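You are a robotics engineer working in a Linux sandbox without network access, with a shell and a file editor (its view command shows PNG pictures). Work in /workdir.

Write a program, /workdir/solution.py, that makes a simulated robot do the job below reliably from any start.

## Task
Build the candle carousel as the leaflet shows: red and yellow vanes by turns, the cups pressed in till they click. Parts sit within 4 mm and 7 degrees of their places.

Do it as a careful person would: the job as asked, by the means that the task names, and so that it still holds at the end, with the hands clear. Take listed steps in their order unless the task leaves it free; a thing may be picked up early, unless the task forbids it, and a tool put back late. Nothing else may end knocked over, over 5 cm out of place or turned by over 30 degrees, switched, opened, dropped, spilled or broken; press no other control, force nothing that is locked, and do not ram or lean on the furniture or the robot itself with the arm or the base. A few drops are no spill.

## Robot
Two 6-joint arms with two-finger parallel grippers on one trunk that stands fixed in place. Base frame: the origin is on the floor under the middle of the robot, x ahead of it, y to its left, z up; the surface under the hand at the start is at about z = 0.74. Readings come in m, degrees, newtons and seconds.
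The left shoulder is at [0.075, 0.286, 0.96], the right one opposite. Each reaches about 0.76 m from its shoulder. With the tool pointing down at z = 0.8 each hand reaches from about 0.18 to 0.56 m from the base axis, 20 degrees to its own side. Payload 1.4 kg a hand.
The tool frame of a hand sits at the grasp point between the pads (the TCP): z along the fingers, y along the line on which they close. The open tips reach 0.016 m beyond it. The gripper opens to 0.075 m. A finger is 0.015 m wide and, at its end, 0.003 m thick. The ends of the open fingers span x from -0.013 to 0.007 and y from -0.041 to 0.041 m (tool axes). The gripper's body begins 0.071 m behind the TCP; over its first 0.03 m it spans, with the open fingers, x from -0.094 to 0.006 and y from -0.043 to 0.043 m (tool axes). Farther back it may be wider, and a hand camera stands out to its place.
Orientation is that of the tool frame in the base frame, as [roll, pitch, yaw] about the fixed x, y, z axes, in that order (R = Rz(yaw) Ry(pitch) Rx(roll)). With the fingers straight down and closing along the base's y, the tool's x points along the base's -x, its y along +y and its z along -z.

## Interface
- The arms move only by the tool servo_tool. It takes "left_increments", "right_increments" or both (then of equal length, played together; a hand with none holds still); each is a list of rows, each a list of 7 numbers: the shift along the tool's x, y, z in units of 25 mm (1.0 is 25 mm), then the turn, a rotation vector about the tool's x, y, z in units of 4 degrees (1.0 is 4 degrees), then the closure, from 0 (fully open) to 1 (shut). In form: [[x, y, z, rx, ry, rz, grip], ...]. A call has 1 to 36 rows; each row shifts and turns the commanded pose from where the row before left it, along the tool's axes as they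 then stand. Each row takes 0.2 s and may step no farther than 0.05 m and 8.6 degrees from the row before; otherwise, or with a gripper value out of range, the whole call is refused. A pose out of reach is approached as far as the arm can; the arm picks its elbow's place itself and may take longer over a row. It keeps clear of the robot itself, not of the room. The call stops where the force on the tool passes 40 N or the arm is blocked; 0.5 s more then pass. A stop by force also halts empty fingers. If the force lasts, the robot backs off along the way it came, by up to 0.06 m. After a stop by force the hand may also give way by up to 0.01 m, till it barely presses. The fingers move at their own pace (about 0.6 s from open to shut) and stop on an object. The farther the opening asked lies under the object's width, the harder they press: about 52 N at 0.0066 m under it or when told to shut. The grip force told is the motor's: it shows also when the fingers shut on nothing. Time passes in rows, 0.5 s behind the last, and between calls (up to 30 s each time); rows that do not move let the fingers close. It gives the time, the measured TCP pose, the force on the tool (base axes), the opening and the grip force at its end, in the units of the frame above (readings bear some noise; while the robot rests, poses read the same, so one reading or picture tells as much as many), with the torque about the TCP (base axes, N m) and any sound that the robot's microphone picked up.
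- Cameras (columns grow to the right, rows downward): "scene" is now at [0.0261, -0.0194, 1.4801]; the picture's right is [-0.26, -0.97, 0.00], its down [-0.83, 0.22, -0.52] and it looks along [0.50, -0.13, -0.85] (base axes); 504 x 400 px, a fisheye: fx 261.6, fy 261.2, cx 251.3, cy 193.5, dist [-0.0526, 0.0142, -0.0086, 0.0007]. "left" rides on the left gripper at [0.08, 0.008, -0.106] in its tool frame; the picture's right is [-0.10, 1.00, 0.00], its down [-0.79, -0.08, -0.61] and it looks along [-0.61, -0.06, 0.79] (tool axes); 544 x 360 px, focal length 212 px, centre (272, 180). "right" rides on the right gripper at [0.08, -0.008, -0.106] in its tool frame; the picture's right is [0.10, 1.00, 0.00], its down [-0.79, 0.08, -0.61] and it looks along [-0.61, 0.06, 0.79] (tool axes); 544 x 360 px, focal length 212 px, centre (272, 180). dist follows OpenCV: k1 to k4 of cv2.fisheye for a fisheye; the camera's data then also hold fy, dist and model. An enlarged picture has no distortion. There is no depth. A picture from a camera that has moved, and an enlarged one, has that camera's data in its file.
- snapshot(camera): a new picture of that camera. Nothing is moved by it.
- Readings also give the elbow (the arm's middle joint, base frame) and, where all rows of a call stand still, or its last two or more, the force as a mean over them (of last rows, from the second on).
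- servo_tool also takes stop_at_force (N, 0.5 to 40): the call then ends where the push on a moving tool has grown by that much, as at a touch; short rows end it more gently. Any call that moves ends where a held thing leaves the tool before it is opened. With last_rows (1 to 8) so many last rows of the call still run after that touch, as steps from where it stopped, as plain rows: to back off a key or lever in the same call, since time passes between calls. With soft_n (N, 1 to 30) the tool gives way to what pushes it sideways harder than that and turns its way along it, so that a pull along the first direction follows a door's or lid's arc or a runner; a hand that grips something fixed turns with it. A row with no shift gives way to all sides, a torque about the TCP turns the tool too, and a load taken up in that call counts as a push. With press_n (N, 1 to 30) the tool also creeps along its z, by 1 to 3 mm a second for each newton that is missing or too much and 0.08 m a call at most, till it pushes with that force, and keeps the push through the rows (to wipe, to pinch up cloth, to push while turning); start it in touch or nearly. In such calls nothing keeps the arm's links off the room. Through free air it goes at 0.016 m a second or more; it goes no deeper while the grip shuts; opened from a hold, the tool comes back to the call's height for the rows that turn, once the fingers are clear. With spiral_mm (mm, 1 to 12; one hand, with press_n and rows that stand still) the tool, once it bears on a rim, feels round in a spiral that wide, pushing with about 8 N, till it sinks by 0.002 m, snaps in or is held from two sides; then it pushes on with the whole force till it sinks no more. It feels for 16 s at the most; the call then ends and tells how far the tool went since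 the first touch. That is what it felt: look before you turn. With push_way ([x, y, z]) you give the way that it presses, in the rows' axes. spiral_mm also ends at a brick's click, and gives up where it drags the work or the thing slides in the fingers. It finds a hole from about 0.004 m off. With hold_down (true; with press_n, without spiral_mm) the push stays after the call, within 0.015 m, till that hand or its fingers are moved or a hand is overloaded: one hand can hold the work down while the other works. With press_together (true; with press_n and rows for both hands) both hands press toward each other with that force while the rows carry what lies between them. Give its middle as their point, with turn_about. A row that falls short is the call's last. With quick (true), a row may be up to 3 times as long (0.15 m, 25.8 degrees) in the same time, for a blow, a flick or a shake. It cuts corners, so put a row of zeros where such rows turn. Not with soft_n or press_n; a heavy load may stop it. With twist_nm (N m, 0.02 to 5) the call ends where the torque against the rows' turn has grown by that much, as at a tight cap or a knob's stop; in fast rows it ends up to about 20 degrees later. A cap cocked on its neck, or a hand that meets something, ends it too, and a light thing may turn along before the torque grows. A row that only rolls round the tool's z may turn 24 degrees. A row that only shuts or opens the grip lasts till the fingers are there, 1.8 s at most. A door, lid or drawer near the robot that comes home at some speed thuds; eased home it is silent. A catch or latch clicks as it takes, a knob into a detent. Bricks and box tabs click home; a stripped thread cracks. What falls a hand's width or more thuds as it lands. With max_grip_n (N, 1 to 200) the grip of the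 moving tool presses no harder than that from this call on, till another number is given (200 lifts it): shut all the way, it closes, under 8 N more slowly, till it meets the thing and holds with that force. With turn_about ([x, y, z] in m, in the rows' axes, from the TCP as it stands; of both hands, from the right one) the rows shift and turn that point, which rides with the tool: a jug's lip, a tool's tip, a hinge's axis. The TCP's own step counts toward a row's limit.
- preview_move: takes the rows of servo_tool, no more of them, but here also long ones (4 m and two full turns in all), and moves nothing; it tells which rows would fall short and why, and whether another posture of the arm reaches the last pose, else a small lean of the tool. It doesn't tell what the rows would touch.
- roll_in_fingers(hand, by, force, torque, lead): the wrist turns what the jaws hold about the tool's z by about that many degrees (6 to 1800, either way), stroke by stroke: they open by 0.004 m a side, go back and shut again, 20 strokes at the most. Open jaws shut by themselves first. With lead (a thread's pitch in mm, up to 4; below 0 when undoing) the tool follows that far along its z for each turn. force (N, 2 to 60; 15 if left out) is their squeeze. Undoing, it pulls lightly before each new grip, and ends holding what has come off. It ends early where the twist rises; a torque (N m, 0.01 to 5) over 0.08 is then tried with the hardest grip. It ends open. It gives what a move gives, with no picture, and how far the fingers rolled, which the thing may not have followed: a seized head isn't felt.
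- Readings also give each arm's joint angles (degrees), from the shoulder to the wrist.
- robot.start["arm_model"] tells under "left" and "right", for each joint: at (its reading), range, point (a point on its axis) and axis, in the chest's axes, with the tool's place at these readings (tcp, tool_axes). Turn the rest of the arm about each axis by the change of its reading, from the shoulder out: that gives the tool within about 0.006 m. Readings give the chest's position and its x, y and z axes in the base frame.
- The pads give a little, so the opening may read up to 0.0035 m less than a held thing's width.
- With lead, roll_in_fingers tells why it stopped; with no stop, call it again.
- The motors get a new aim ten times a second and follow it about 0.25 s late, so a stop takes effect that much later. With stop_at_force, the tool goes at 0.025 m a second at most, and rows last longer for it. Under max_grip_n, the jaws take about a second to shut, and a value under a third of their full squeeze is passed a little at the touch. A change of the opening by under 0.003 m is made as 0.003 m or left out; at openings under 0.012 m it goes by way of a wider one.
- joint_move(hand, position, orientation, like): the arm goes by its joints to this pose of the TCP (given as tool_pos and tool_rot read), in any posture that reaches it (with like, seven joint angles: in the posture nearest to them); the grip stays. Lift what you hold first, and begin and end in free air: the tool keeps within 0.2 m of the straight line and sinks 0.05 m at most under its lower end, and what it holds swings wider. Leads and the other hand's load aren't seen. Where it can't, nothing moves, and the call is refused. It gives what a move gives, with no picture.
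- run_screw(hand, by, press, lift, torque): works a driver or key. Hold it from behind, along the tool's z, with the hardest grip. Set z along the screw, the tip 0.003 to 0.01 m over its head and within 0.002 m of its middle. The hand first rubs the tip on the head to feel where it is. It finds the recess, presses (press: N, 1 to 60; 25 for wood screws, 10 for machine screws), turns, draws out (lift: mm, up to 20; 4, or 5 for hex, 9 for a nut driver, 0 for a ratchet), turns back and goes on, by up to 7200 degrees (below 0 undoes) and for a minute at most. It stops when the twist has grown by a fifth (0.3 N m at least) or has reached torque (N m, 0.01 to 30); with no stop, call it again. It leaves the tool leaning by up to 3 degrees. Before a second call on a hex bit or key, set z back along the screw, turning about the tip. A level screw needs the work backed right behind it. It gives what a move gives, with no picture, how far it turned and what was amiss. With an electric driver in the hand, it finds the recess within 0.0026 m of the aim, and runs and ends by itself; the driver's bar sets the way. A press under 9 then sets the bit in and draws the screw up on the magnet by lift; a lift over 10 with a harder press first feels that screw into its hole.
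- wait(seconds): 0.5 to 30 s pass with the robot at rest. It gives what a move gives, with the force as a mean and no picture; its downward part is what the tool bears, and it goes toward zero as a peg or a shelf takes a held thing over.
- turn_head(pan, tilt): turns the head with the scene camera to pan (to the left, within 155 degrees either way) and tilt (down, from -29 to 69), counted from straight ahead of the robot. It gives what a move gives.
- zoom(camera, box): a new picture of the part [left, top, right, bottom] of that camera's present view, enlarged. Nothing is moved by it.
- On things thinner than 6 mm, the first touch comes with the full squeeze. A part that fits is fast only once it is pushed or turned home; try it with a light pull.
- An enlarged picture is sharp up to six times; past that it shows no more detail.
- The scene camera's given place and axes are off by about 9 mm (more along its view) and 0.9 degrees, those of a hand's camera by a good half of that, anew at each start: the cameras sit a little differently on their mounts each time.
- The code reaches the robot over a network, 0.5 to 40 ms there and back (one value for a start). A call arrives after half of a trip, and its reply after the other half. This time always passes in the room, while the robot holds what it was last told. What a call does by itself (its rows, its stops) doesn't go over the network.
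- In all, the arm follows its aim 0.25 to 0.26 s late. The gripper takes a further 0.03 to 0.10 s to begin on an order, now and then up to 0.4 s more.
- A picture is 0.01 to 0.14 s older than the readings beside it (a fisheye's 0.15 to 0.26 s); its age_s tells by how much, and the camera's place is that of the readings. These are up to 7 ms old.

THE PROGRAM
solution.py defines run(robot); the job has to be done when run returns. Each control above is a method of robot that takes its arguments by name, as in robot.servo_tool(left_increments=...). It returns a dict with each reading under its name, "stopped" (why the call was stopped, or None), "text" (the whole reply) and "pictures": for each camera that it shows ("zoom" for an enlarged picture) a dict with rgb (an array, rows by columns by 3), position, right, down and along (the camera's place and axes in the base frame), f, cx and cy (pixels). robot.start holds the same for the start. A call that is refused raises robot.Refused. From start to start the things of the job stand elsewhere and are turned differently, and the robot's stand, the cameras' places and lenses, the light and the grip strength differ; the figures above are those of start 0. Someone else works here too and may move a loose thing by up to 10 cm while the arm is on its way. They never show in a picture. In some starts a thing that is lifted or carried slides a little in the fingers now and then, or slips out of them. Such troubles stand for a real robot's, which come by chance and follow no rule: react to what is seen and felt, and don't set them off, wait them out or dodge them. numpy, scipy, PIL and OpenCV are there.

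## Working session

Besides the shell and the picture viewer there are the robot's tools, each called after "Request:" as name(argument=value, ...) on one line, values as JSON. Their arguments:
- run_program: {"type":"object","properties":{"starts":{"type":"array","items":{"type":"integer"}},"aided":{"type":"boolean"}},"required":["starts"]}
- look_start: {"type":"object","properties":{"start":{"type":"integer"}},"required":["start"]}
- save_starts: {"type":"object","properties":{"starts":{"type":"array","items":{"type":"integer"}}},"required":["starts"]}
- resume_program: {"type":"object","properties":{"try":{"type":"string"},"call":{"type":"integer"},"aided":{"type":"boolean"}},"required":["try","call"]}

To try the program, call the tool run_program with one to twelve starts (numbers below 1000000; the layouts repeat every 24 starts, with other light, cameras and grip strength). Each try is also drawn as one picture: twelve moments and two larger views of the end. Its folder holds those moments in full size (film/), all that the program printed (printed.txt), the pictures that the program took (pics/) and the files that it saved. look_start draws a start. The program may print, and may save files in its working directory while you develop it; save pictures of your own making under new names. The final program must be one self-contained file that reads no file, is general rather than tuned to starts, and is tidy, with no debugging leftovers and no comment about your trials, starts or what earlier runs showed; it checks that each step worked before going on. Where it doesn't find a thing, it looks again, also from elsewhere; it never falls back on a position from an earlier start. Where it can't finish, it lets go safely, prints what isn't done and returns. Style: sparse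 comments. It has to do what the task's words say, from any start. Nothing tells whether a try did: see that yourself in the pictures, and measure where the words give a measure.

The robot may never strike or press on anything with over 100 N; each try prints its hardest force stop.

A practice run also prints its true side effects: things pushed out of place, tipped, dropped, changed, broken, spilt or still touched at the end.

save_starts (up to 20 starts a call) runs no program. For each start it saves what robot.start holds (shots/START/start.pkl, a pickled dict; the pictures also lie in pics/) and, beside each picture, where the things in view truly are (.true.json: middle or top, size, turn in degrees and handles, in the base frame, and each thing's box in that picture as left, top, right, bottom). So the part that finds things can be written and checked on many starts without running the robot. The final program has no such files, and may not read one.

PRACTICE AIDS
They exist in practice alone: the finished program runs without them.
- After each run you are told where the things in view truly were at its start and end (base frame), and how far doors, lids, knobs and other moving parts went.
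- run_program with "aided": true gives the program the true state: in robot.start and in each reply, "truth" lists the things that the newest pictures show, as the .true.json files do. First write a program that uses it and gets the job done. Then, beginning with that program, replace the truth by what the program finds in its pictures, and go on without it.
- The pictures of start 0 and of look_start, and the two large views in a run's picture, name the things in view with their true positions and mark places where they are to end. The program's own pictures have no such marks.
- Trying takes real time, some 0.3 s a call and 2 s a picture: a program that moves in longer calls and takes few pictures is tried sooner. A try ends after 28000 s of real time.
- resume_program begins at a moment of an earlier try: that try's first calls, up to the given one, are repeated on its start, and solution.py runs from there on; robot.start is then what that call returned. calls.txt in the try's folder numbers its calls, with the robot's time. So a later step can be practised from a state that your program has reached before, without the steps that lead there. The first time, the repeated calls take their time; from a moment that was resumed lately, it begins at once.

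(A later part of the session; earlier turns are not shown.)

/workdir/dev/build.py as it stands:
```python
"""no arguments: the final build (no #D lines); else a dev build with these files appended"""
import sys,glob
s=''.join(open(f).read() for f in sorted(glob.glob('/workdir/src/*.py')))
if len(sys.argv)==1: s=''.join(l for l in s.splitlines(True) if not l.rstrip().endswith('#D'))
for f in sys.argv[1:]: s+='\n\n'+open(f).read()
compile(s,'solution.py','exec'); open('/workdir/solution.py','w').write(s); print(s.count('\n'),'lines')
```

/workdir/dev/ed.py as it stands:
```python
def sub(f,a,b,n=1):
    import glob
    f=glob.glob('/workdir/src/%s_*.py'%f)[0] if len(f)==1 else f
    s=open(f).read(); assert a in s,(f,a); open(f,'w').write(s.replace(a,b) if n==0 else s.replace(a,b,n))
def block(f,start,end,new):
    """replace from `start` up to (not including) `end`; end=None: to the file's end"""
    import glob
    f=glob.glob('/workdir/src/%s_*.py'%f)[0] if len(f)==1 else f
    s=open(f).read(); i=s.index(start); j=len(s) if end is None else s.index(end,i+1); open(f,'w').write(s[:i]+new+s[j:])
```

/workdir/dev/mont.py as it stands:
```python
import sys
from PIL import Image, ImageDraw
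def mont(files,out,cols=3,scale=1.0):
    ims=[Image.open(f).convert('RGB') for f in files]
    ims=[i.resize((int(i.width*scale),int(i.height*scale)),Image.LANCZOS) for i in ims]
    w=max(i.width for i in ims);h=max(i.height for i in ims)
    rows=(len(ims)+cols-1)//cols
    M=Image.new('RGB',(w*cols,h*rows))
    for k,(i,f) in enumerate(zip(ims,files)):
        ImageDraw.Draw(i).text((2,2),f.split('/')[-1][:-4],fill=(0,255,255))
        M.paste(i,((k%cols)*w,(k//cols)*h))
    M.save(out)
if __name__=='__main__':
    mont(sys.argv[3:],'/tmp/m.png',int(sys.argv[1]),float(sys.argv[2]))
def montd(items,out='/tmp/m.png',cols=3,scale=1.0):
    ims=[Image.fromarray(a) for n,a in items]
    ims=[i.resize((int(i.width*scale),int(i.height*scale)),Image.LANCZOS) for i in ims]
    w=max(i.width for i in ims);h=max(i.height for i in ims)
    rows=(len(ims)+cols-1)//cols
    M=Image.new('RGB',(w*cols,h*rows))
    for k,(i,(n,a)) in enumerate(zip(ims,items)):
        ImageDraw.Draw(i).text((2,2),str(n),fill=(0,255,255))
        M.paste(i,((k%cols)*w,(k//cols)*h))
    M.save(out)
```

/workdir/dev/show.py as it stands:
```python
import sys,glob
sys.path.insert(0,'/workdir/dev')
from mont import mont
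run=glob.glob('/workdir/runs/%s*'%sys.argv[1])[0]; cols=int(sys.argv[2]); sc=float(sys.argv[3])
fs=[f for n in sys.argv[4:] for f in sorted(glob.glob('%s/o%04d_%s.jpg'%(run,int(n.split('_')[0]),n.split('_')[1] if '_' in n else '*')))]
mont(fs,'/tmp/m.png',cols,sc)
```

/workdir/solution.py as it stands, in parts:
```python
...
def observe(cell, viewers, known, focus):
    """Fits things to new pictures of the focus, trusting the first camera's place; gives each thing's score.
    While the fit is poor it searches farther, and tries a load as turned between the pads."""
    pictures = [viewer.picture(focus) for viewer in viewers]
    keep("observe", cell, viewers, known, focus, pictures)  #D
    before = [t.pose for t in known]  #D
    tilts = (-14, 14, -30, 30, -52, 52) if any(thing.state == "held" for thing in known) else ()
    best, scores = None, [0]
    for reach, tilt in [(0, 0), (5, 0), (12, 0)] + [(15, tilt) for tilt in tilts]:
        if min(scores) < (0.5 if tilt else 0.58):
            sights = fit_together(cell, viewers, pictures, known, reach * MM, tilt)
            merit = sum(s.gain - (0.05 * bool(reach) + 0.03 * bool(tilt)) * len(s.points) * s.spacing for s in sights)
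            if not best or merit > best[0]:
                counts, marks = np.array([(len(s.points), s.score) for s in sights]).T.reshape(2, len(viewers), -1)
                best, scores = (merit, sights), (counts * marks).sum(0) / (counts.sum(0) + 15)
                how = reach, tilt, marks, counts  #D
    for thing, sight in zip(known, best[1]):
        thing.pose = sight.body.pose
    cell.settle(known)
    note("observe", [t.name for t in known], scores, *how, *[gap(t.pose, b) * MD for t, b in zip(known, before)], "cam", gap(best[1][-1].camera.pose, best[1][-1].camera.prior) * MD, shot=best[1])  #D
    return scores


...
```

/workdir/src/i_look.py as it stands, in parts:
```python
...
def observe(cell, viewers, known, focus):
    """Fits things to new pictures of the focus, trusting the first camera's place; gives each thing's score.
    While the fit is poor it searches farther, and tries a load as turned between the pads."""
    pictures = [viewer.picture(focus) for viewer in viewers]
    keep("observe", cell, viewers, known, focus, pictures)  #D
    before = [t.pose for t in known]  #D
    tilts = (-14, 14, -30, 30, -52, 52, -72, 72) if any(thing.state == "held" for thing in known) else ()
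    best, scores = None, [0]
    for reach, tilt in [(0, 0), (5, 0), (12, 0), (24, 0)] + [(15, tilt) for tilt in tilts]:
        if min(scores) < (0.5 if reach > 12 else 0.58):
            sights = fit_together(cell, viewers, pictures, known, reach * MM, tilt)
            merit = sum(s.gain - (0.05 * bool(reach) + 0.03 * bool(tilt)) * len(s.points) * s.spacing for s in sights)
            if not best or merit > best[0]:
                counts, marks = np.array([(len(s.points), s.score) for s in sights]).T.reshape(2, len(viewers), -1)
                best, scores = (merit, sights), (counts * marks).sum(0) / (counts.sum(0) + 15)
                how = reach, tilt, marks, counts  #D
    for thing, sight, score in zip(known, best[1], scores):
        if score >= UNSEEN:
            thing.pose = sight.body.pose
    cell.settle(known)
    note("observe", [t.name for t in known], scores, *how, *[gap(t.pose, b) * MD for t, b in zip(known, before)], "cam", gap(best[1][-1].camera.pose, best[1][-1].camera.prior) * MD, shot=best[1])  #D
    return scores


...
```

```bash
cd /workdir && awk '$1>=1305 && $1<=1368' runs/042_start91/log.txt | cut -c1-260 | grep -v "slew?" | head -50; python3 dev/show.py 042_start91 2 1 1326
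```

```text
1305 2325/4697 CHECKPOINT 1305 
1305 2325/4700 ROUTE yellow vane 2.85 loose left 1.12 [0.2 -0.0 34.3] meet right 0.43 0 lean 18.88 75.24
1307 2332/4705 closer yellow vane 0.87 [-1.0 3.4 2.2 0.5 -0.4 -0.0]
1313 2341/4713 at grasp [-1.3 -0.7 0.9 0.1 -0.0 -0.1]
1314 2343/4716 closed yellow vane 4.40 4.80
1315 2347/4723 drawn 6.79 1.50 [-1.8 0.1 -0.6]
1316 2352/4731 drawn 16.39 1.50 [-1.3 1.2 0.4]
1317 2356/4738 drawn 26.30 1.50 [-1.5 0.6 -0.4]
1319 2359/4742 bears [-0.30 -0.40 -0.80]
1321 2359/4744 observe ['yellow vane'] [0.56] 0 0 [0.65 0.53] [113.0 60.0] [-4.0 0.2 3.6 0.3 -0.4 -0.6] cam [0.00 0.74 0.12 0.21 -0.08 0.15]
1322 2360/4746 CHECKPOINT 1322 
1322 2360/4747 ROUTE yellow vane 1.75 held left 0.00 [4.6 -0.3 30.8] meet right 0.51 0 lean 19.05 75.24
1326 2371/4766 observe ['yellow vane'] [0.40] 12 0 [0.39 0.49] [183.0 107.0] [3.8 6.2 10.6 -0.0 -0.1 0.0] cam [-1.0 -3.5 -4.4 0.3 -0.0 0.3]
1331 2379/4777 at grasp [0.36 -0.78 0.07 0.17 -0.36 0.39]
1332 2381/4781 closed yellow vane 2.00 1.50
1339 2391/4800 observe ['yellow vane'] [0.53] 12 0 [0.19 0.80] [117.0 177.0] [-1.6 -3.7 -0.5 0.1 0.1 0.2] cam [0.9 1.1 2.8 0.3 -0.5 0.0]
1340 2393/4803 CHECKPOINT 1340 
1340 2393/4803 ROUTE yellow vane 0.34 held right 0.00 [72.3 0.1 30.4]  right 0.34 0 lean 48.57 75.16
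1342 2399/4814 over 0.76 1.20 28.35 0.88
1346 2405/4826 observe ['hub', 'yellow vane'] [0.55 0.69] 12 0 [0.62 0.54 0.55 0.80] [115.0 109.0 214.0 221.0] [1.7 6.2 10.3 -0.6 -0.3 0.7] [1.1 0.8 3.8 0.8 1.0 0.7] cam [0.3 6.2 7.1 -0.1 -0.3 -0.2]
1346 2405/4826 misfit 6.28 21.42 2.29
1347 2407/4830 over 2.29 0.37 19.66 0.64
1349 2407/4832 observe ['hub', 'yellow vane'] [0.60 0.68] 0 0 [0.64 0.51 0.63 0.82] [150.0 112.0 154.0 222.0] [-0.2 1.6 -0.7 -0.2 0.1 -0.0] [0.02 -0.02 0.23 0.26 0.10 -0.16] cam [-0.7 7.3 7.8 0.0 -0.4 -0.2]
1349 2407/4832 misfit 2.03 20.47 1.09
1352 2411/4838 over 0.29 0.50 15.66 0.20
1353 2412/4841 enter 1.03 12.19 0.24 F [1.00 -0.90 0.50]
1354 2413/4844 enter 0.38 10.47 0.26 F [1.0 1.2 0.6]
1355 2414/4848 down 0.54 1.00 0.49 F [0.00 0.00 0.60]
1356 2415/4851 bear 3 1.52 -2.77 0.36 F [0.9 -0.4 1.8]
1358 2415/4856 observe ['hub', 'yellow vane'] [0.48 0.64] 0 0 [0.46 0.45 0.53 0.77] [101.0 107.0 179.0 214.0] [-3.5 -1.8 -0.7 2.1 -2.7 -1.1] [-3.0 -0.8 3.7 1.7 -1.4 0.7] cam [-2.4 4.9 7.1 0.2 -0.2 -0.1]
1358 2415/4856 misfit 0.53 2.87 2.64
1368 2433/4892 carousel [0.75 0.67 0.67 0.61 0.71 0.00 0.70 0.65 0.71 0.80 0.66 0.57 0.85 0.83 0.81 0.82 0.73] [0.54 -0.00] [0.2, 156.2, -145.6]
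```

View /tmp/m.png

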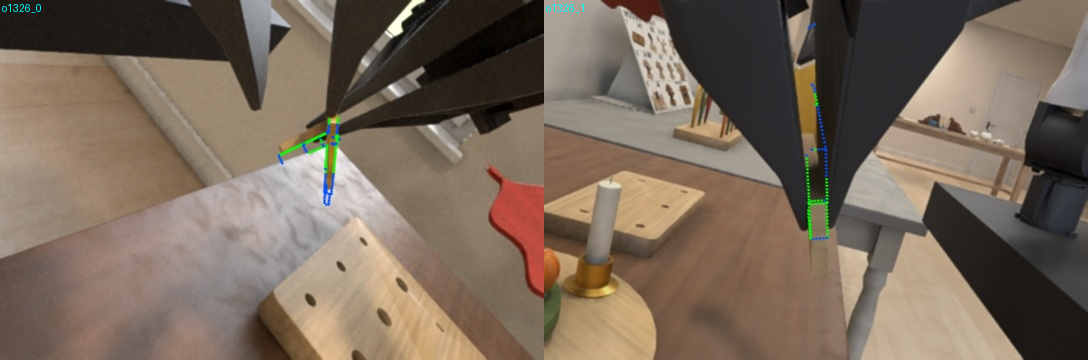

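```bash
cd /workdir/dev && cat > e_tmp.py <<'E'
from ed import *
sub('i','tilts = (-14, 14, -30, 30, -52, 52, -72, 72) if','tilts = (-14, 14, -30, 30, -52, 52) if')
E
python3 e_tmp.py; cd /workdir && python3 dev/build.py && python3 dev/t_lint.py; wc solution.py; sed -n 1,40p solution.py; grep -n "#" solution.py | grep -v "# ------"; grep -n "open(\|pickle\|import os\|truth\|note(\|keep(\|checkpoint\|SKIP" solution.py; awk 'length>130' solution.py | wc -l
```

```text
2879 lines
unused top: ['run']
unused methods: []
unused attrs: set()
unread attrs never stored: ['AXES', 'CELL', 'CORNER', 'FRICTION', 'LEVEL', 'SQUARE', 'STIFFNESS', 'SWEEP', 'SWIVEL_PLAY']
undefined top k
undefined top x
undefined top y
undefined top degrees
undefined top a
long lines []
[]
  2879  17114 138286 solution.py
"""Builds the candle carousel: turntable, pumpkins, cups, candles, hub, red vanes, yellow vanes."""
import collections
import contextlib
import functools
import itertools

import cv2
import numpy as np
from scipy.sparse.csgraph import dijkstra
from scipy.spatial.distance import cdist
from scipy.spatial.transform import Rotation

MM = 1e-3
TABLE_Z = 0.74
UP = np.array([0.0, 0.0, 1.0])
HANDS = ("left", "right")


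# ---------------------------------------------------------------- rigid motions

def unit(v):
    v = np.asarray(v, float)
    return v / (np.linalg.norm(v, axis=-1, keepdims=True) + 1e-12)


def cross(a, b):
    a, b = np.asarray(a), np.asarray(b)
    return a[..., [1, 2, 0]] * b[..., [2, 0, 1]] - a[..., [2, 0, 1]] * b[..., [1, 2, 0]]


def skew(v):
    return np.array([[0, -v[2], v[1]], [v[2], 0, -v[0]], [-v[1], v[0], 0.0]])


def exp_rot(v):
    return cv2.Rodrigues(np.array(v, float))[0]


def log_rot(R):
    v = 0.5 * np.array([R[2, 1] - R[1, 2], R[0, 2] - R[2, 0], R[1, 0] - R[0, 1]])
401:# From pale to deep, as log(red / green) and log(green / blue), and the width of that band.
1756:UNSEEN = 0.2  # a fit that scores less tells nothing
1995:STEADY_ELBOW = -54  # stretched farther, the arm is apt to jerk
1996:# Where the fingertips push the carousel round: mm from its axis, mm over the part's foot, degrees behind the part.
1998:# Ways to turn a lying vane: the point that is pushed and the one it turns about, heights of the fingertips in mm,
1999:# the sense (1 where the fingers come against an overhang, not up a slope) and a cost.
2737:# Besides a step that fails, a fit or a plan may find no answer.
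0
```

```bash
cd /workdir && cat src/e_world.py src/h_find.py
```

```text
# ---------------------------------------------------------------- keeping clear

def ball_row(a, b, radius, count):
    return [(*p, radius) for p in np.linspace(a, b, count)]


def finger_balls():
    z, front, back, thick = np.array(FINGER_ROOT + FINGER).T
    balls = []
    for at, count in ((15, 4), (10, 4), (4, 5), (-3, 5), (-11, 6), (-20, 5), (-30, 4), (-42, 4), (-58, 4)):
        r = np.interp(at, z, thick) / 2
        balls += ball_row((np.interp(at, z, front) - r, r, at), (np.interp(at, z, back) + r, r, at), r, count)
    return np.array(balls) * MM


FINGER_BALLS = finger_balls()
PALM_BALLS = MM * np.array(
    [(x, y, -80, 15) for x in (-6, -31, -56, -81) for y in (-32, -11, 11, 32)] + [(-80, 0, -102, 18)]
    + ball_row((-44, 0, -105), (-44, 0, -140), 32, 2) + ball_row((-5, 0, -120), (68, 0, -119), 8, 7))
LINK_BALLS = {1: MM * np.array(ball_row((0, 0, 90), (0, 0, 264), 48, 4)),
              2: MM * np.array(ball_row((55, 0, 55), (245, 0, 60), 42, 5)),
              3: MM * np.array(ball_row((10, 0, -35), (5, 0, -70), 40, 2)),
              4: MM * np.array(ball_row((0, 0, 0), (60, 0, 0), 38, 3))}
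FAR = 0.04


def hand_balls(opening, hand):
    lens = MM * np.array([90, 8 if hand == "left" else -8, -118, 17])
    balls = np.vstack([FINGER_BALLS, FINGER_BALLS * [1, -1, 1, 1], PALM_BALLS, lens])
    moving = np.repeat([0.5, -0.5, 0], [len(FINGER_BALLS), len(FINGER_BALLS), len(PALM_BALLS) + 1])
    return balls[:, :3] + np.multiply.outer(np.multiply.outer(opening, moving), [0, 1, 0]), balls[:, 3]


def carry(T, P):
    """Points P in each of the frames T."""
    return P @ np.swapaxes(T[..., :3, :3], -1, -2) + T[..., None, :3, 3]


def clearance(centres, radii, things):
    """For each set of balls, the least distance to the table and the things, up to FAR."""
    least = np.minimum((centres[..., 2] - radii).min(-1) - TABLE_Z, FAR)
    lo, hi = centres.min((0, 1)) - radii.max() - FAR, centres.max((0, 1)) + radii.max() + FAR
    for thing in things:
        a, b = thing.bounds()
        if (a < hi).all() and (b > lo).all():
            reach = radii + FAR
            near = np.ones(centres.shape[:2], bool)
            for k in range(3):
                near &= (centres[..., k] > a[k] - reach) & (centres[..., k] < b[k] + reach)
            i, j = np.nonzero(near)
            np.minimum.at(least, i, thing.shape.distance(apply(inv(thing.pose), centres[i, j])) - radii[j] - thing.margin)
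    return least


def body_distance(P):
    """How far the points are from the robot's plate, the arms' columns and the head's pole."""
    x, y, z = P[..., 0], np.abs(P[..., 1]), P[..., 2]
    plate = np.hypot(np.maximum(x - 0.168, 0), np.maximum(z - 0.865, 0))
    column = np.hypot(x - 0.03, y - 0.3) - np.where(z < 1.04, 0.092, 0.06)
    return np.minimum(np.minimum(plate, column), np.hypot(x, y) - 0.07)


def out_of_table(shape, pose):
    """The shift that lifts a shape which would reach into the table."""
    return shift(z=max(TABLE_Z - apply(pose, shape.skin(0.004))[:, 2].min(), 0))


class Balls:
    def __init__(self, centres, radii):
        self.centres, self.radii = centres, radii

    def blocks(self, eye, P, *_):
        length = np.linalg.norm(P - eye, axis=1, keepdims=True)
        to = self.centres - eye
        along = (P - eye) / length @ to.T
        return (((to ** 2).sum(1) - along ** 2 < self.radii ** 2) & (along > 0.08) & (along < length)).any(1)


class Thing:
    """`state` is "loose", "held", "set" (in its place) or "scenery"; `margin` is kept clear besides."""

    def __init__(self, name, shape, pose, state="loose", margin=0.0):
        self.name, self.shape, self.pose, self.state, self.margin = name, shape, pose, state, margin
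        self.kind, self.holder = KINDS.get(name), None
        self.parent = self.socket = self.seat = self.look = None

    def middle(self):
        return apply(self.pose, self.shape.centre)

    def bounds(self):
        half = np.abs(self.pose[:3, :3]) @ self.shape.half + self.margin
        return self.middle() - half, self.middle() + half


class Socket:
    """A place for a part: its foot comes to lie at `seat` on the parent, `depth` below where the two first meet."""

    def __init__(self, parent, seat, depth):
        self.parent, self.seat, self.depth = parent, seat, depth

    def pose(self):
        return self.parent.pose @ self.seat

    def rim(self):
        """Points on the part and the parent around where they meet."""
        return apply(self.pose(), np.vstack([box_around([0, 0, self.depth + z], [0.005, 0.005, 0.001]) for z in (0.003, 0.01)]))

    def misfit(self, thing):
        """How far the thing is beside and above its seat in mm, and how far it is turned from it in degrees."""
        T = inv(self.pose()) @ thing.pose
        turned = np.degrees(np.linalg.norm(log_rot(T[:3, :3]))) if thing.kind.family == "vane" else angle(T[:3, 2], UP)
        return np.hypot(*T[:2, 3]) / MM, T[2, 3] / MM, turned

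    def resting(self, thing):
        """The thing's pose on the parent once it is let go; a vane droops a little."""
        if thing.kind.family == "vane":
            return self.seat @ shift(z=0.7 * MM) @ turn("y", 2.2)
        return self.seat @ turn("z", heading((inv(self.pose()) @ thing.pose)[:, 0]))

    def receive(self, thing):
        thing.state, thing.parent, thing.socket, thing.holder = "set", self.parent, self, None
        thing.seat = self.resting(thing)
        thing.pose = self.parent.pose @ thing.seat


SOCKETS = {"turntable": ("base", [shift(z=26 * MM)], 72), "pumpkin": ("turntable", around(41, 0.8, 3), 11.2),
           "cup": ("base", around(96.1, 9.3, 3), 10.7), "candle": ("cup", [shift(z=18.6 * MM)], 16),
           "hub": ("turntable", [shift(z=175.2 * MM)], 16), "vane": ("hub", around(20.6, 2.4, 6), 14.2)}


def free_sockets(cell, kind):
    """The empty places for that kind; red and yellow vanes go by turns."""
    parent_name, seats, depth = SOCKETS[kind.family]
    sockets = []
    for parent in cell.named(parent_name):
        here = [t for t in cell.children(parent) if t.kind.family == kind.family]
        slots = [int(np.argmin([np.abs(t.socket.seat - s).max() for s in seats])) for t in here]
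        for i, seat in enumerate(seats):
            by_turns = kind.family != "vane" or all((i - k) % 2 == (t.kind is not kind) for k, t in zip(slots, here))
            if parent.state in ("set", "scenery") and i not in slots and by_turns:
                sockets.append(Socket(parent, seat, depth * MM))
    return sockets


def route(start, goal, nodes, clear_between, lengths):
    """The shortest way over some of the nodes; steps are tried only when they lie on it."""
    nodes = np.vstack([start, goal, nodes])
    cost = lengths(nodes[:, None] - nodes) + 0.03
    tried = set()
    for _ in range(400):
        before = dijkstra(cost, indices=1, return_predecessors=True)[1]
        way = [0]
        while way[-1] > 1 or len(way) == 1:
            way.append(before[way[-1]])
        if way[-1] != 1:
            return None
        for a, b in zip(way, way[1:]):
            if (a, b) not in tried:
                if not clear_between(nodes[a], nodes[b]):
                    cost[a, b] = cost[b, a] = 0
                    break
                tried.add((a, b))
        else:
            return nodes[way]
    return None


# ---------------------------------------------------------------- finding things

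class Plan:
    """Pictures from one place, laid onto the level of the boards' tops."""
    CELL, LEVEL, CORNER = 0.002, TABLE_Z + 0.02, np.array([0.18, -0.66])

    def __init__(self, pictures, camera, arms=()):
        x, y = np.meshgrid(np.arange(360), np.arange(660), indexing="ij")
        self.points = np.dstack([np.dstack([x, y]) * self.CELL + self.CORNER, np.full(x.shape, self.LEVEL)])
        self.rgb, best = np.zeros(x.shape + (3,), np.float32), np.zeros(x.shape)
        for picture in pictures:
            P = apply(inv(camera @ picture.turned), self.points)
            u = picture.project(P)
            inside = np.minimum(u, picture.size - 1 - u).min(-1) * (P[..., 2] > 0)
            self.rgb[inside > best] = picture.sample(u)[inside > best]
            best = np.maximum(best, inside)
        self.pictures, self.eye, seen = pictures, camera[:3, 3], np.uint8(best > 0)
        for arm in arms:
            for centre, radius in zip(*arm.balls(arm.q, arm.opening, arm.carried())):
                if centre[2] < self.eye[2] - 0.05:
                    scale = (self.eye[2] - self.LEVEL) / (self.eye[2] - centre[2])
                    cv2.circle(seen, self.cells(centre[None])[0].tolist(), int((radius + 0.006) * scale / self.CELL), 0, -1)
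        self.seen = seen > 0

    def cells(self, P):
        P = self.eye + (P - self.eye) * (self.LEVEL - self.eye[2]) / (P[:, 2:] - self.eye[2])
        return np.int32((P[:, :2] - self.CORNER) / self.CELL)[:, ::-1].copy()

    def mask(self, paint):
        mask = (tint(paint, self.rgb) > 0.5) & self.seen
        return mask & (self.rgb.mean(-1) > {"white": 125, "paper": 125, "wood": 112}.get(paint, 0))

    def cover(self, thing, pad=0.006):
        """Where the thing shows in the plan."""
        mask = np.zeros(self.seen.shape, np.uint8)
        for solid in thing.shape.solids:
            P = apply(thing.pose, solid.vertices)
            P = P[P[:, 2] < self.eye[2] - 0.02]
            if len(P):
                cv2.fillConvexPoly(mask, cv2.convexHull(self.cells(P)), 1)
        return cv2.dilate(mask, np.ones((2 * int(pad / self.CELL) + 1,) * 2, np.uint8)) > 0

    def match(self, mask, outline, yaws):
        """The pose on the table at which an outline best fits the mask."""
        small = cv2.resize(np.float32(mask), None, fx=0.5, fy=0.5, interpolation=cv2.INTER_AREA)
        half, best = int(np.linalg.norm(outline, axis=1).max() / self.CELL / 2) + 5, (-np.inf,)
        for yaw in yaws:
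            inside = np.zeros((2 * half + 1,) * 2, np.uint8)
            corners = outline @ turn("z", yaw)[:2, :2].T / self.CELL / 2 + half
            cv2.fillConvexPoly(inside, np.int32(np.round(corners))[:, ::-1].copy(), 1)
            band = cv2.dilate(inside, np.ones((7, 7), np.uint8)) - inside
            fit = cv2.filter2D(small, -1, np.float32(inside / inside.sum() - 0.6 * band / band.sum()))
            i, j = np.unravel_index(fit.argmax(), fit.shape)
            best = max(best, (fit[i, j], i, j, yaw))
        return frame([*self.points[2 * best[1], 2 * best[2], :2], TABLE_Z]) @ turn("z", best[3])

    def patches(self, mask, area):
        """Middle and long direction of each patch of at least that many mm2, the largest first."""
        mask = cv2.morphologyEx(np.uint8(mask), cv2.MORPH_OPEN, np.ones((2, 2), np.uint8))
        mask = cv2.morphologyEx(mask, cv2.MORPH_CLOSE, np.ones((5, 5), np.uint8))
        _, labels, stats, _ = cv2.connectedComponentsWithStats(mask)
        found = []
        for i in 1 + np.argsort(-stats[1:, 4]):
            if stats[i, 4] * (self.CELL / MM) ** 2 >= area:
                P = self.points[labels == i]
                found.append((P.mean(0), heading(np.linalg.eigh(np.cov(P[:, :2].T))[1][:, 1])))
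        return found


def on_ray(eye, point, z):
    return eye + (point - eye) * (z - eye[2]) / (point[2] - eye[2])


def level_prior(mm, yaw, tilt=0.01, height=0.05):
    return spread([mm, mm, height], [tilt, tilt, yaw])


def best_fit(picture, camera, shape, starts, screens=(), reach=0.008):
    """The best of the sights that begin at these guesses."""
    sights = [Sight(picture, camera, shape, guess, screens, 110) for guess in starts]
    scale = picture.f / np.linalg.norm(apply(starts[0].pose, shape.centre) - camera.pose[:3, 3])
    for s in sights:
        snap_to(s, int(np.clip(reach * scale, 4, 140)), s.body, level=s.body.known[2, 2] > 0.1 / MM ** 2)
        adjust([s], (int(np.clip(0.004 * scale, 5, 14)),))
    sights = sorted(sights, key=lambda s: -s.gain)[:4]
    for s in sights:
        s.count = 220
        adjust([s], (int(np.clip(0.003 * scale, 5, 10)), 5, 4))
    return max(sights, key=lambda s: s.gain)


def on_table(pose):
    return frame([*pose[:2, 3], TABLE_Z]) @ turn("z", heading(pose[:, 0]))


def tile_of(cell, plan, point):
    return min(plan.pictures, key=lambda p: np.linalg.norm(p.project(apply(inv(cell.head.pose @ p.turned), point)) - p.size / 2))


def find_flat(cell, plan, shape, others):
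    """Seeks the base or a board where the others aren't; gives its pose, or None."""
    mask = plan.mask("wood")
    for thing in others:
        mask &= ~plan.cover(thing)
    if shape is BASE:
        pose, yaws = plan.match(mask | plan.mask("green"), circle(0, 0, 0.122), [0]), range(0, 120, 15)
    else:
        pose, yaws = plan.match(mask, shape.solids[0].polygon, range(-90, 90, 3)), (0, 180)
    starts = [Guess(pose @ turn("z", yaw), level_prior(15, 12, 0.8, 14)) for yaw in yaws]
    sight = best_fit(tile_of(cell, plan, pose[:3, 3]), Guess(cell.head.pose), shape, starts)
    note("flat", sight.score, sight.body.pose[:3, 3] / MM, shot=[sight])  #D
    return sight.body.pose if sight.score > 0.45 else None


def find_scenery(cell, pictures):
    """Sets the colours right and finds the base, the boards and the leaflet; they also show how the head sits."""
    head, found = cell.head, []

    def balance(gains):
        head.gains = head.gains * gains
        for p in pictures:
            p.rgb *= np.float32(gains)
        return Plan(pictures, head.pose)

    plan = Plan(pictures, head.pose)
    plan = balance(TABLE_RGB / np.median(plan.rgb[50:300, 60:600].reshape(-1, 3), 0))
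    middle = plan.match(plan.mask("wood"), circle(0, 0, 0.122), [0])[:3, 3]
    plan = balance(WOOD_RGB / np.median(plan.rgb[np.linalg.norm(plan.points - middle, axis=2) < 0.1], 0))
    for shape in (BASE, *BOARDS):
        pose = find_flat(cell, plan, shape, found)
        if pose is not None:
            found.append(Thing("base" if shape is BASE else "board", shape, pose, "scenery"))
        elif shape is BASE:
            raise Trouble("the base isn't in view")
    camera = Guess(head.pose, known_about(head.pose, head.pose[:3, 3], (6, 6, 14), 0.7))
    sights = [Sight(tile_of(cell, plan, t.middle()), camera, t.shape, Guess(t.pose, level_prior(25, 3)), count=400)
              for t in found]
    for sight in sights:
        sight.body.prior = on_table(sight.body.pose)
    adjust(sights, (6, 6, 4, 4))
    note("scenery", np.array([s.score for s in sights]), gap(camera.pose, head.pose) * MD, shot=sights)  #D
    head.pose, cell.base = camera.pose, found[0]
    for thing, sight in zip(found, sights):
        thing.pose = sight.body.pose
    cell.things += found + find_leaflet(Plan(pictures, head.pose))


def follow_boards(cell, plan):
    for board in cell.named("board"):
        screens = cell.screens(plan.eye, board.middle(), board.shape.radius, [board])
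        sight = Sight(tile_of(cell, plan, board.middle()), Guess(cell.head.pose), board.shape,
                      Guess(board.pose, level_prior(5, 2)), screens)
        adjust([sight], (6, 4))
        pose = sight.body.pose
        if sight.score < 0.45:
            pose = find_flat(cell, plan, board.shape, [t for t in cell.things if t.state == "scenery" and t is not board])
        if pose is not None and np.linalg.norm(gap(pose, board.pose) * [1, 1, 0, 0, 0, 0.1]) > 0.003:
            note("board moved", sight.score, gap(pose, board.pose) * MD)  #D
            board.pose = on_table(pose)


def find_leaflet(plan):
    paper = plan.mask("paper") & (plan.points[..., 0] > 0.55) & (np.abs(plan.points[..., 1]) < 0.6)
    count, labels, stats, _ = cv2.connectedComponentsWithStats(np.uint8(paper))
    if count < 2 or stats[1:, 4].max() < 2000:
        return []
    paper = cv2.morphologyEx(np.uint8(labels == 1 + stats[1:, 4].argmax()), cv2.MORPH_CLOSE, np.ones((9, 9), np.uint8))
    columns = np.nonzero(paper.any(0))[0]
    front = np.array([on_ray(plan.eye, p, TABLE_Z) for p in plan.points[paper.argmax(0)[columns], columns]])
    lines = [(p, unit(q - p)) for p, q in itertools.combinations(front[::8], 2)]
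    on = max((np.abs(cross(front - p, way)[:, 2]) < 0.004 for p, way in lines), key=np.sum)
    a, b = front[on][[0, -1]]
    return [Thing("leaflet", LEAFLET, frame((a + b) / 2) @ turn("z", heading(b - a) - 90), "scenery", 0.002)]


def ground(cell, P):
    """How far these points are from the table and what lies flat on it."""
    supports = [t for t in cell.things if t.name in ("base", "board") or t.name == "turntable" and t.state == "set"]
    return np.min([P[..., 2] - TABLE_Z] + [t.shape.distance(apply(inv(t.pose), P)) for t in supports], 0)


def lay(cell, shape, pose, eye):
    """The pose moved along the line of sight until the shape rests on something."""
    skin = apply(pose, shape.skin(0.004))
    ray = unit(skin.mean(0) - eye)
    t = (TABLE_Z - skin[:, 2].min()) / ray[2]
    if ground(cell, skin + t * ray).min() < -0.005:
        t += 0.045 / ray[2]
        for _ in range(8):
            t += ground(cell, skin + t * ray).min()
    return shift(*(t * ray)) @ pose


def guesses(cell, kind, eye, spot, direction):
    """The ways in which a thing of that kind could lie, with its patch of colour at the spot."""
    found = []
    for holder in cell.named("board"):
        for hole in BOARDS[holder.shape].get(kind.family, ()):
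            seen = on_ray(eye, apply(holder.pose @ hole, kind.spot), spot[2])
            if np.linalg.norm(seen - spot) < 0.025:
                found.append(Guess(holder.pose @ hole, spread(1.8, 2.5), 0.12, holder))
    for i, (roll, pitch) in enumerate(kind.rests + kind.leanings):
        upright = roll in (0, 180) and kind.family != "vane"
        if kind.family == "vane":
            yaws = (direction, direction + 180)
        elif upright:
            yaws = np.arange(0, kind.period or 1, 15)
        else:
            yaws = (direction + 90, direction - 90) if kind.family == "candle" else range(0, 360, 40)
        known, favour = spread([25, 25, 8], 18), 0.0
        if i < len(kind.rests):
            known, favour = (level_prior(20, 15, 0.5, 2), 0.08) if upright else (level_prior(20, 18, 2.5, 2), 0.04)
        for yaw in yaws:
            pose = frame(spot) @ turn("z", yaw) @ turn("y", pitch) @ turn("x", roll) @ frame(-kind.spot)
            found.append(Guess(lay(cell, kind.shape, pose, eye), known, favour))
    return found


def outline_points(centre, radius):
    return box_around(centre, 0.75 * radius + 0.012)


def explain(cell, picture, camera, kind, starts, eye, but=()):
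    """The sight that best explains the picture; while that is poor, guesses are varied at random."""
    middle = apply(starts[0].pose, kind.shape.centre)
    screens = cell.screens(camera.pose[:3, 3], middle, kind.shape.radius + 0.02, but)
    sight = best_fit(picture, camera, kind.shape, starts, screens)
    for _ in range(3):
        if 0.25 < sight.score < (0.72 if kind.family == "vane" else 0.58):
            varied = []
            for i in range(36):
                pose = (starts[cell.random.integers(len(starts))].prior if i % 2 else sight.body.pose) @ frame(kind.spot)
                pose = nudge(pose, cell.random.normal(size=6) * [0.005, 0.005, 0, 0.2, 0.2, 0.2]) @ frame(-kind.spot)
                varied.append(Guess(lay(cell, kind.shape, pose, eye), spread([25, 25, 8], 18)))
            sight = max(sight, best_fit(picture, camera, kind.shape, varied, screens, 0.012), key=lambda s: s.gain)
    return sight


def identify(cell, viewer, kind, spot, direction, pictures):
    """The thing of that kind that best explains the viewer's picture at the spot, and how well."""
    camera = Guess(viewer.camera())
    eye = camera.pose[:3, 3]
    starts = guesses(cell, kind, eye, spot, direction)
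    region = outline_points(np.mean([apply(g.pose, kind.shape.centre) for g in starts[:2]], 0), kind.shape.radius)
    picture = next((p for p in pictures if p.holds(p.project(apply(inv(camera.pose @ p.turned), region))).all()), None)
    if picture is None:
        picture = viewer.picture(region)
        pictures.append(picture)
    sight = explain(cell, picture, camera, kind, starts, eye)
    thing = Thing(kind.name, kind.shape, sight.body.pose)
    thing.holder = sight.body.holder
    if not thing.holder:
        thing.pose = lay(cell, kind.shape, thing.pose, eye)
    thing.sight = sight  #D
    return thing, sight.score + sight.body.favour


def search(cell, viewer, plan):
    """Looks for the parts whose places aren't known."""
    pictures = []
    table = (np.abs(plan.points[..., 1]) < 0.63) & (plan.points[..., 0] < 0.86)
    for name in ("turntable", "red vane", "pumpkin", "yellow vane", "candle", "cup", "hub"):
        kind = KINDS[name]
        missing = kind.count - len(cell.named(name))
        if not missing:
            continue
        mask = plan.mask(kind.paint) & table
        for thing in cell.things:
            if thing.name == "leaflet" or thing.kind and thing.kind.paint in RIVALS[kind.paint] or name == "hub":
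                mask &= ~plan.cover(thing, 0.0 if thing.name == "leaflet" else 0.004)
        found = []
        for spot, direction in plan.patches(mask, kind.area)[:missing + 4]:
            if sum(score > 0.62 for _, score in found) < missing:
                found.append(identify(cell, viewer, kind, spot, direction, pictures))
        for thing, score in sorted(found, key=lambda f: -f[1]):
            apart = all(np.linalg.norm(t.middle() - thing.middle()) > 0.018 for t in cell.named(name))
            if score > 0.45 and apart and len(cell.named(name)) < kind.count:
                cell.things.append(thing)


RIVALS = {"green": (), "red": ("red",), "orange": ("orange",), "yellow": ("yellow",), "white": ("white",), "wood": (),
          "brass": ("brass", "yellow", "orange", "green")}


def refit(cell, picture, thing, known, yaws=(0,)):
    """Fits a part of the carousel, with what is stuck in it, starting from each of the turns; gives the sights.
    What rides loosely on it stays turned as it is."""
    camera, tried = Guess(cell.head.camera()), []
    parts = {thing: np.eye(4), **{t: t.seat for t in cell.children(thing) if t.kind.count > 1}}
    parts.update({t: seat @ t.seat for part, seat in list(parts.items())[1:] for t in cell.children(part)})
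    riders = [(t, heading(t.pose[:, 0])) for t in rotors(cell) if t is not thing]
    for yaw in yaws:
        body = Guess(thing.pose @ turn("z", yaw), known)
        turned = [Thing(part.name, part.shape, body.pose @ seat) for part, seat in parts.items()]
        sights = [Sight(picture, camera, part.shape, body,
                        cell.screens(camera.pose[:3, 3], part.middle(), part.shape.radius, [part, *parts], turned),
                        110 if i else 300, seat) for i, (part, seat) in enumerate(zip(turned, parts.values()))]
        if thing is cell.base:
            snap_to(sights[0], 40, body, level=True)
        adjust(sights, (9, 5, 4))
        tried.append(sights)
    best = max(tried, key=lambda sights: sum(s.gain for s in sights))
    thing.pose = best[0].body.pose
    cell.settle([thing])
    for rider, yaw in riders:
        rider.pose = rider.pose @ turn("z", yaw - heading(rider.pose[:, 0]))
        cell.settle([rider])
    return dict(zip(parts, best))


def rotors(cell):
    return cell.named("turntable", "set") + cell.named("hub", "set")


def follow_carousel(cell, plan):
    """Finds where the base now stands and how the turntable and the hub are turned; forgets parts that have left them.
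    Gives the picture of it."""
    base = cell.base

    def look():
        heights = (0, 0.24 if rotors(cell) else 0.1)
        return cell.head.picture(np.vstack([apply(base.pose, np.c_[circle(0, 0, 0.135), np.full(24, z)]) for z in heights]))

    for thing in cell.things:
        if thing.state == "set":
            thing.seat = thing.socket.resting(thing)
    base.pose, picture = on_table(base.pose), look()
    cell.settle([base])
    if refit(cell, picture, base, level_prior(10, 4))[base].score < 0.5:
        pose = find_flat(cell, plan, BASE, cell.named("board"))
        if pose is None:
            raise Trouble("the base isn't in view")
        base.pose = on_table(pose)
        cell.settle([base])
        picture = look()
    wheels = {**{t: spread([1, 1, 0.5], [0.3, 0.3, 8]) for t in rotors(cell)[::-1]}, base: level_prior(10, 6)}
    for wheel, known in wheels.items():
        for yaws in (0,) if wheel is base else (0, -10, 10, -20, 20), range(0, 360, 10):
            if not any(s.doubtful() for s in refit(cell, picture, wheel, known, yaws).values()):
                break
            note("doubtful", wheel.name, len(yaws))  #D
    sights = {}
    for wheel in reversed(wheels):
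        sights.update(refit(cell, picture, wheel, wheels[wheel]))
    note("carousel", np.array([s.score for s in sights.values()]), base.pose[:2, 3], [round(heading(t.pose[:, 0]), 1) for t in cell.things if t.name in ("base", "turntable", "hub") and t.state != "loose"], shot=sights.values())  #D
    for thing, sight in sights.items():
        best = max(s.score for t, s in sights.items() if thing in (t, t.parent))
        if thing.name not in ("base", "cup") and best < 0.22 and len(sight.points) > max(0.5 * sight.unscreened, 20):
            note("gone", thing.name, sight.score)  #D
            cell.forget(thing)
    return picture


def find_seated(cell, picture):
    """Looks in the empty places for parts that are missing; a cup is in its place only once it has clicked."""
    camera = Guess(cell.head.camera())
    for kind in KINDS.values():
        for socket in free_sockets(cell, kind):
            if kind.name != "cup" and len(cell.named(kind.name)) < kind.count:
                thing = Thing(kind.name, kind.shape, socket.pose())
                starts = [Guess(socket.parent.pose @ socket.resting(thing) @ turn("z", yaw), spread(1, [1.5, 1.5, 3]))
                          for yaw in range(0, kind.period or 1, 6)]
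                screens = cell.screens(camera.pose[:3, 3], thing.middle(), kind.shape.radius)
                sight = best_fit(picture, camera, kind.shape, starts, screens, 0.002)
                note("seated?", kind.name, sight.score, len(sight.points))  #D
                if sight.score > 0.5 and (sight.score - 0.3) * len(sight.points) > 4.5:
                    thing.pose = sight.body.pose
                    socket.receive(thing)
                    cell.things.append(thing)


def review(cell):
    """With the hands out of the way, looks over the table; loose things whose place looks different are sought anew."""
    for arm in sorted(cell.arms, key=lambda arm: arm.load is not None):
        cell.park(arm)
    head = cell.head = cell.head or Head(cell)
    tiles = [head.picture(box_around([0.52, y, 0.76], [0.29, 0.24, 0])) for y in (0.4, 0, -0.4)]
    first = not cell.base
    if first:
        find_scenery(cell, tiles)
    plan = Plan(tiles, head.pose, [arm for arm in cell.arms if arm.load])
    if not first:
        follow_boards(cell, plan)
        carousel = follow_carousel(cell, plan)
    look = cv2.blur(plan.rgb, (3, 3))
    for thing in cell.named("", "loose"):
        if thing.look and plan.seen[thing.look[0]].mean() > 0.95:
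            if (np.abs(look[thing.look[0]] - thing.look[1]).max(-1) > 22).mean() > 0.12:
                note("changed", thing.name)  #D
                cell.forget(thing)
    if not first:
        find_seated(cell, carousel)
    search(cell, head, plan)
    for thing in cell.named("", "loose"):
        patch = np.nonzero(plan.cover(thing, 0.002))
        if len(patch[0]) and plan.seen[patch].mean() > 0.95:
            thing.look = patch, look[patch]
```

```bash
cd /workdir && cp -r src dev/src_043 && cp solution.py dev/solution_043.py && md5sum solution.py && python3 -c "import solution" && rm -rf __pycache__
```

```text
bc0a3f9842728a58d8f589162c60e845  solution.py
```

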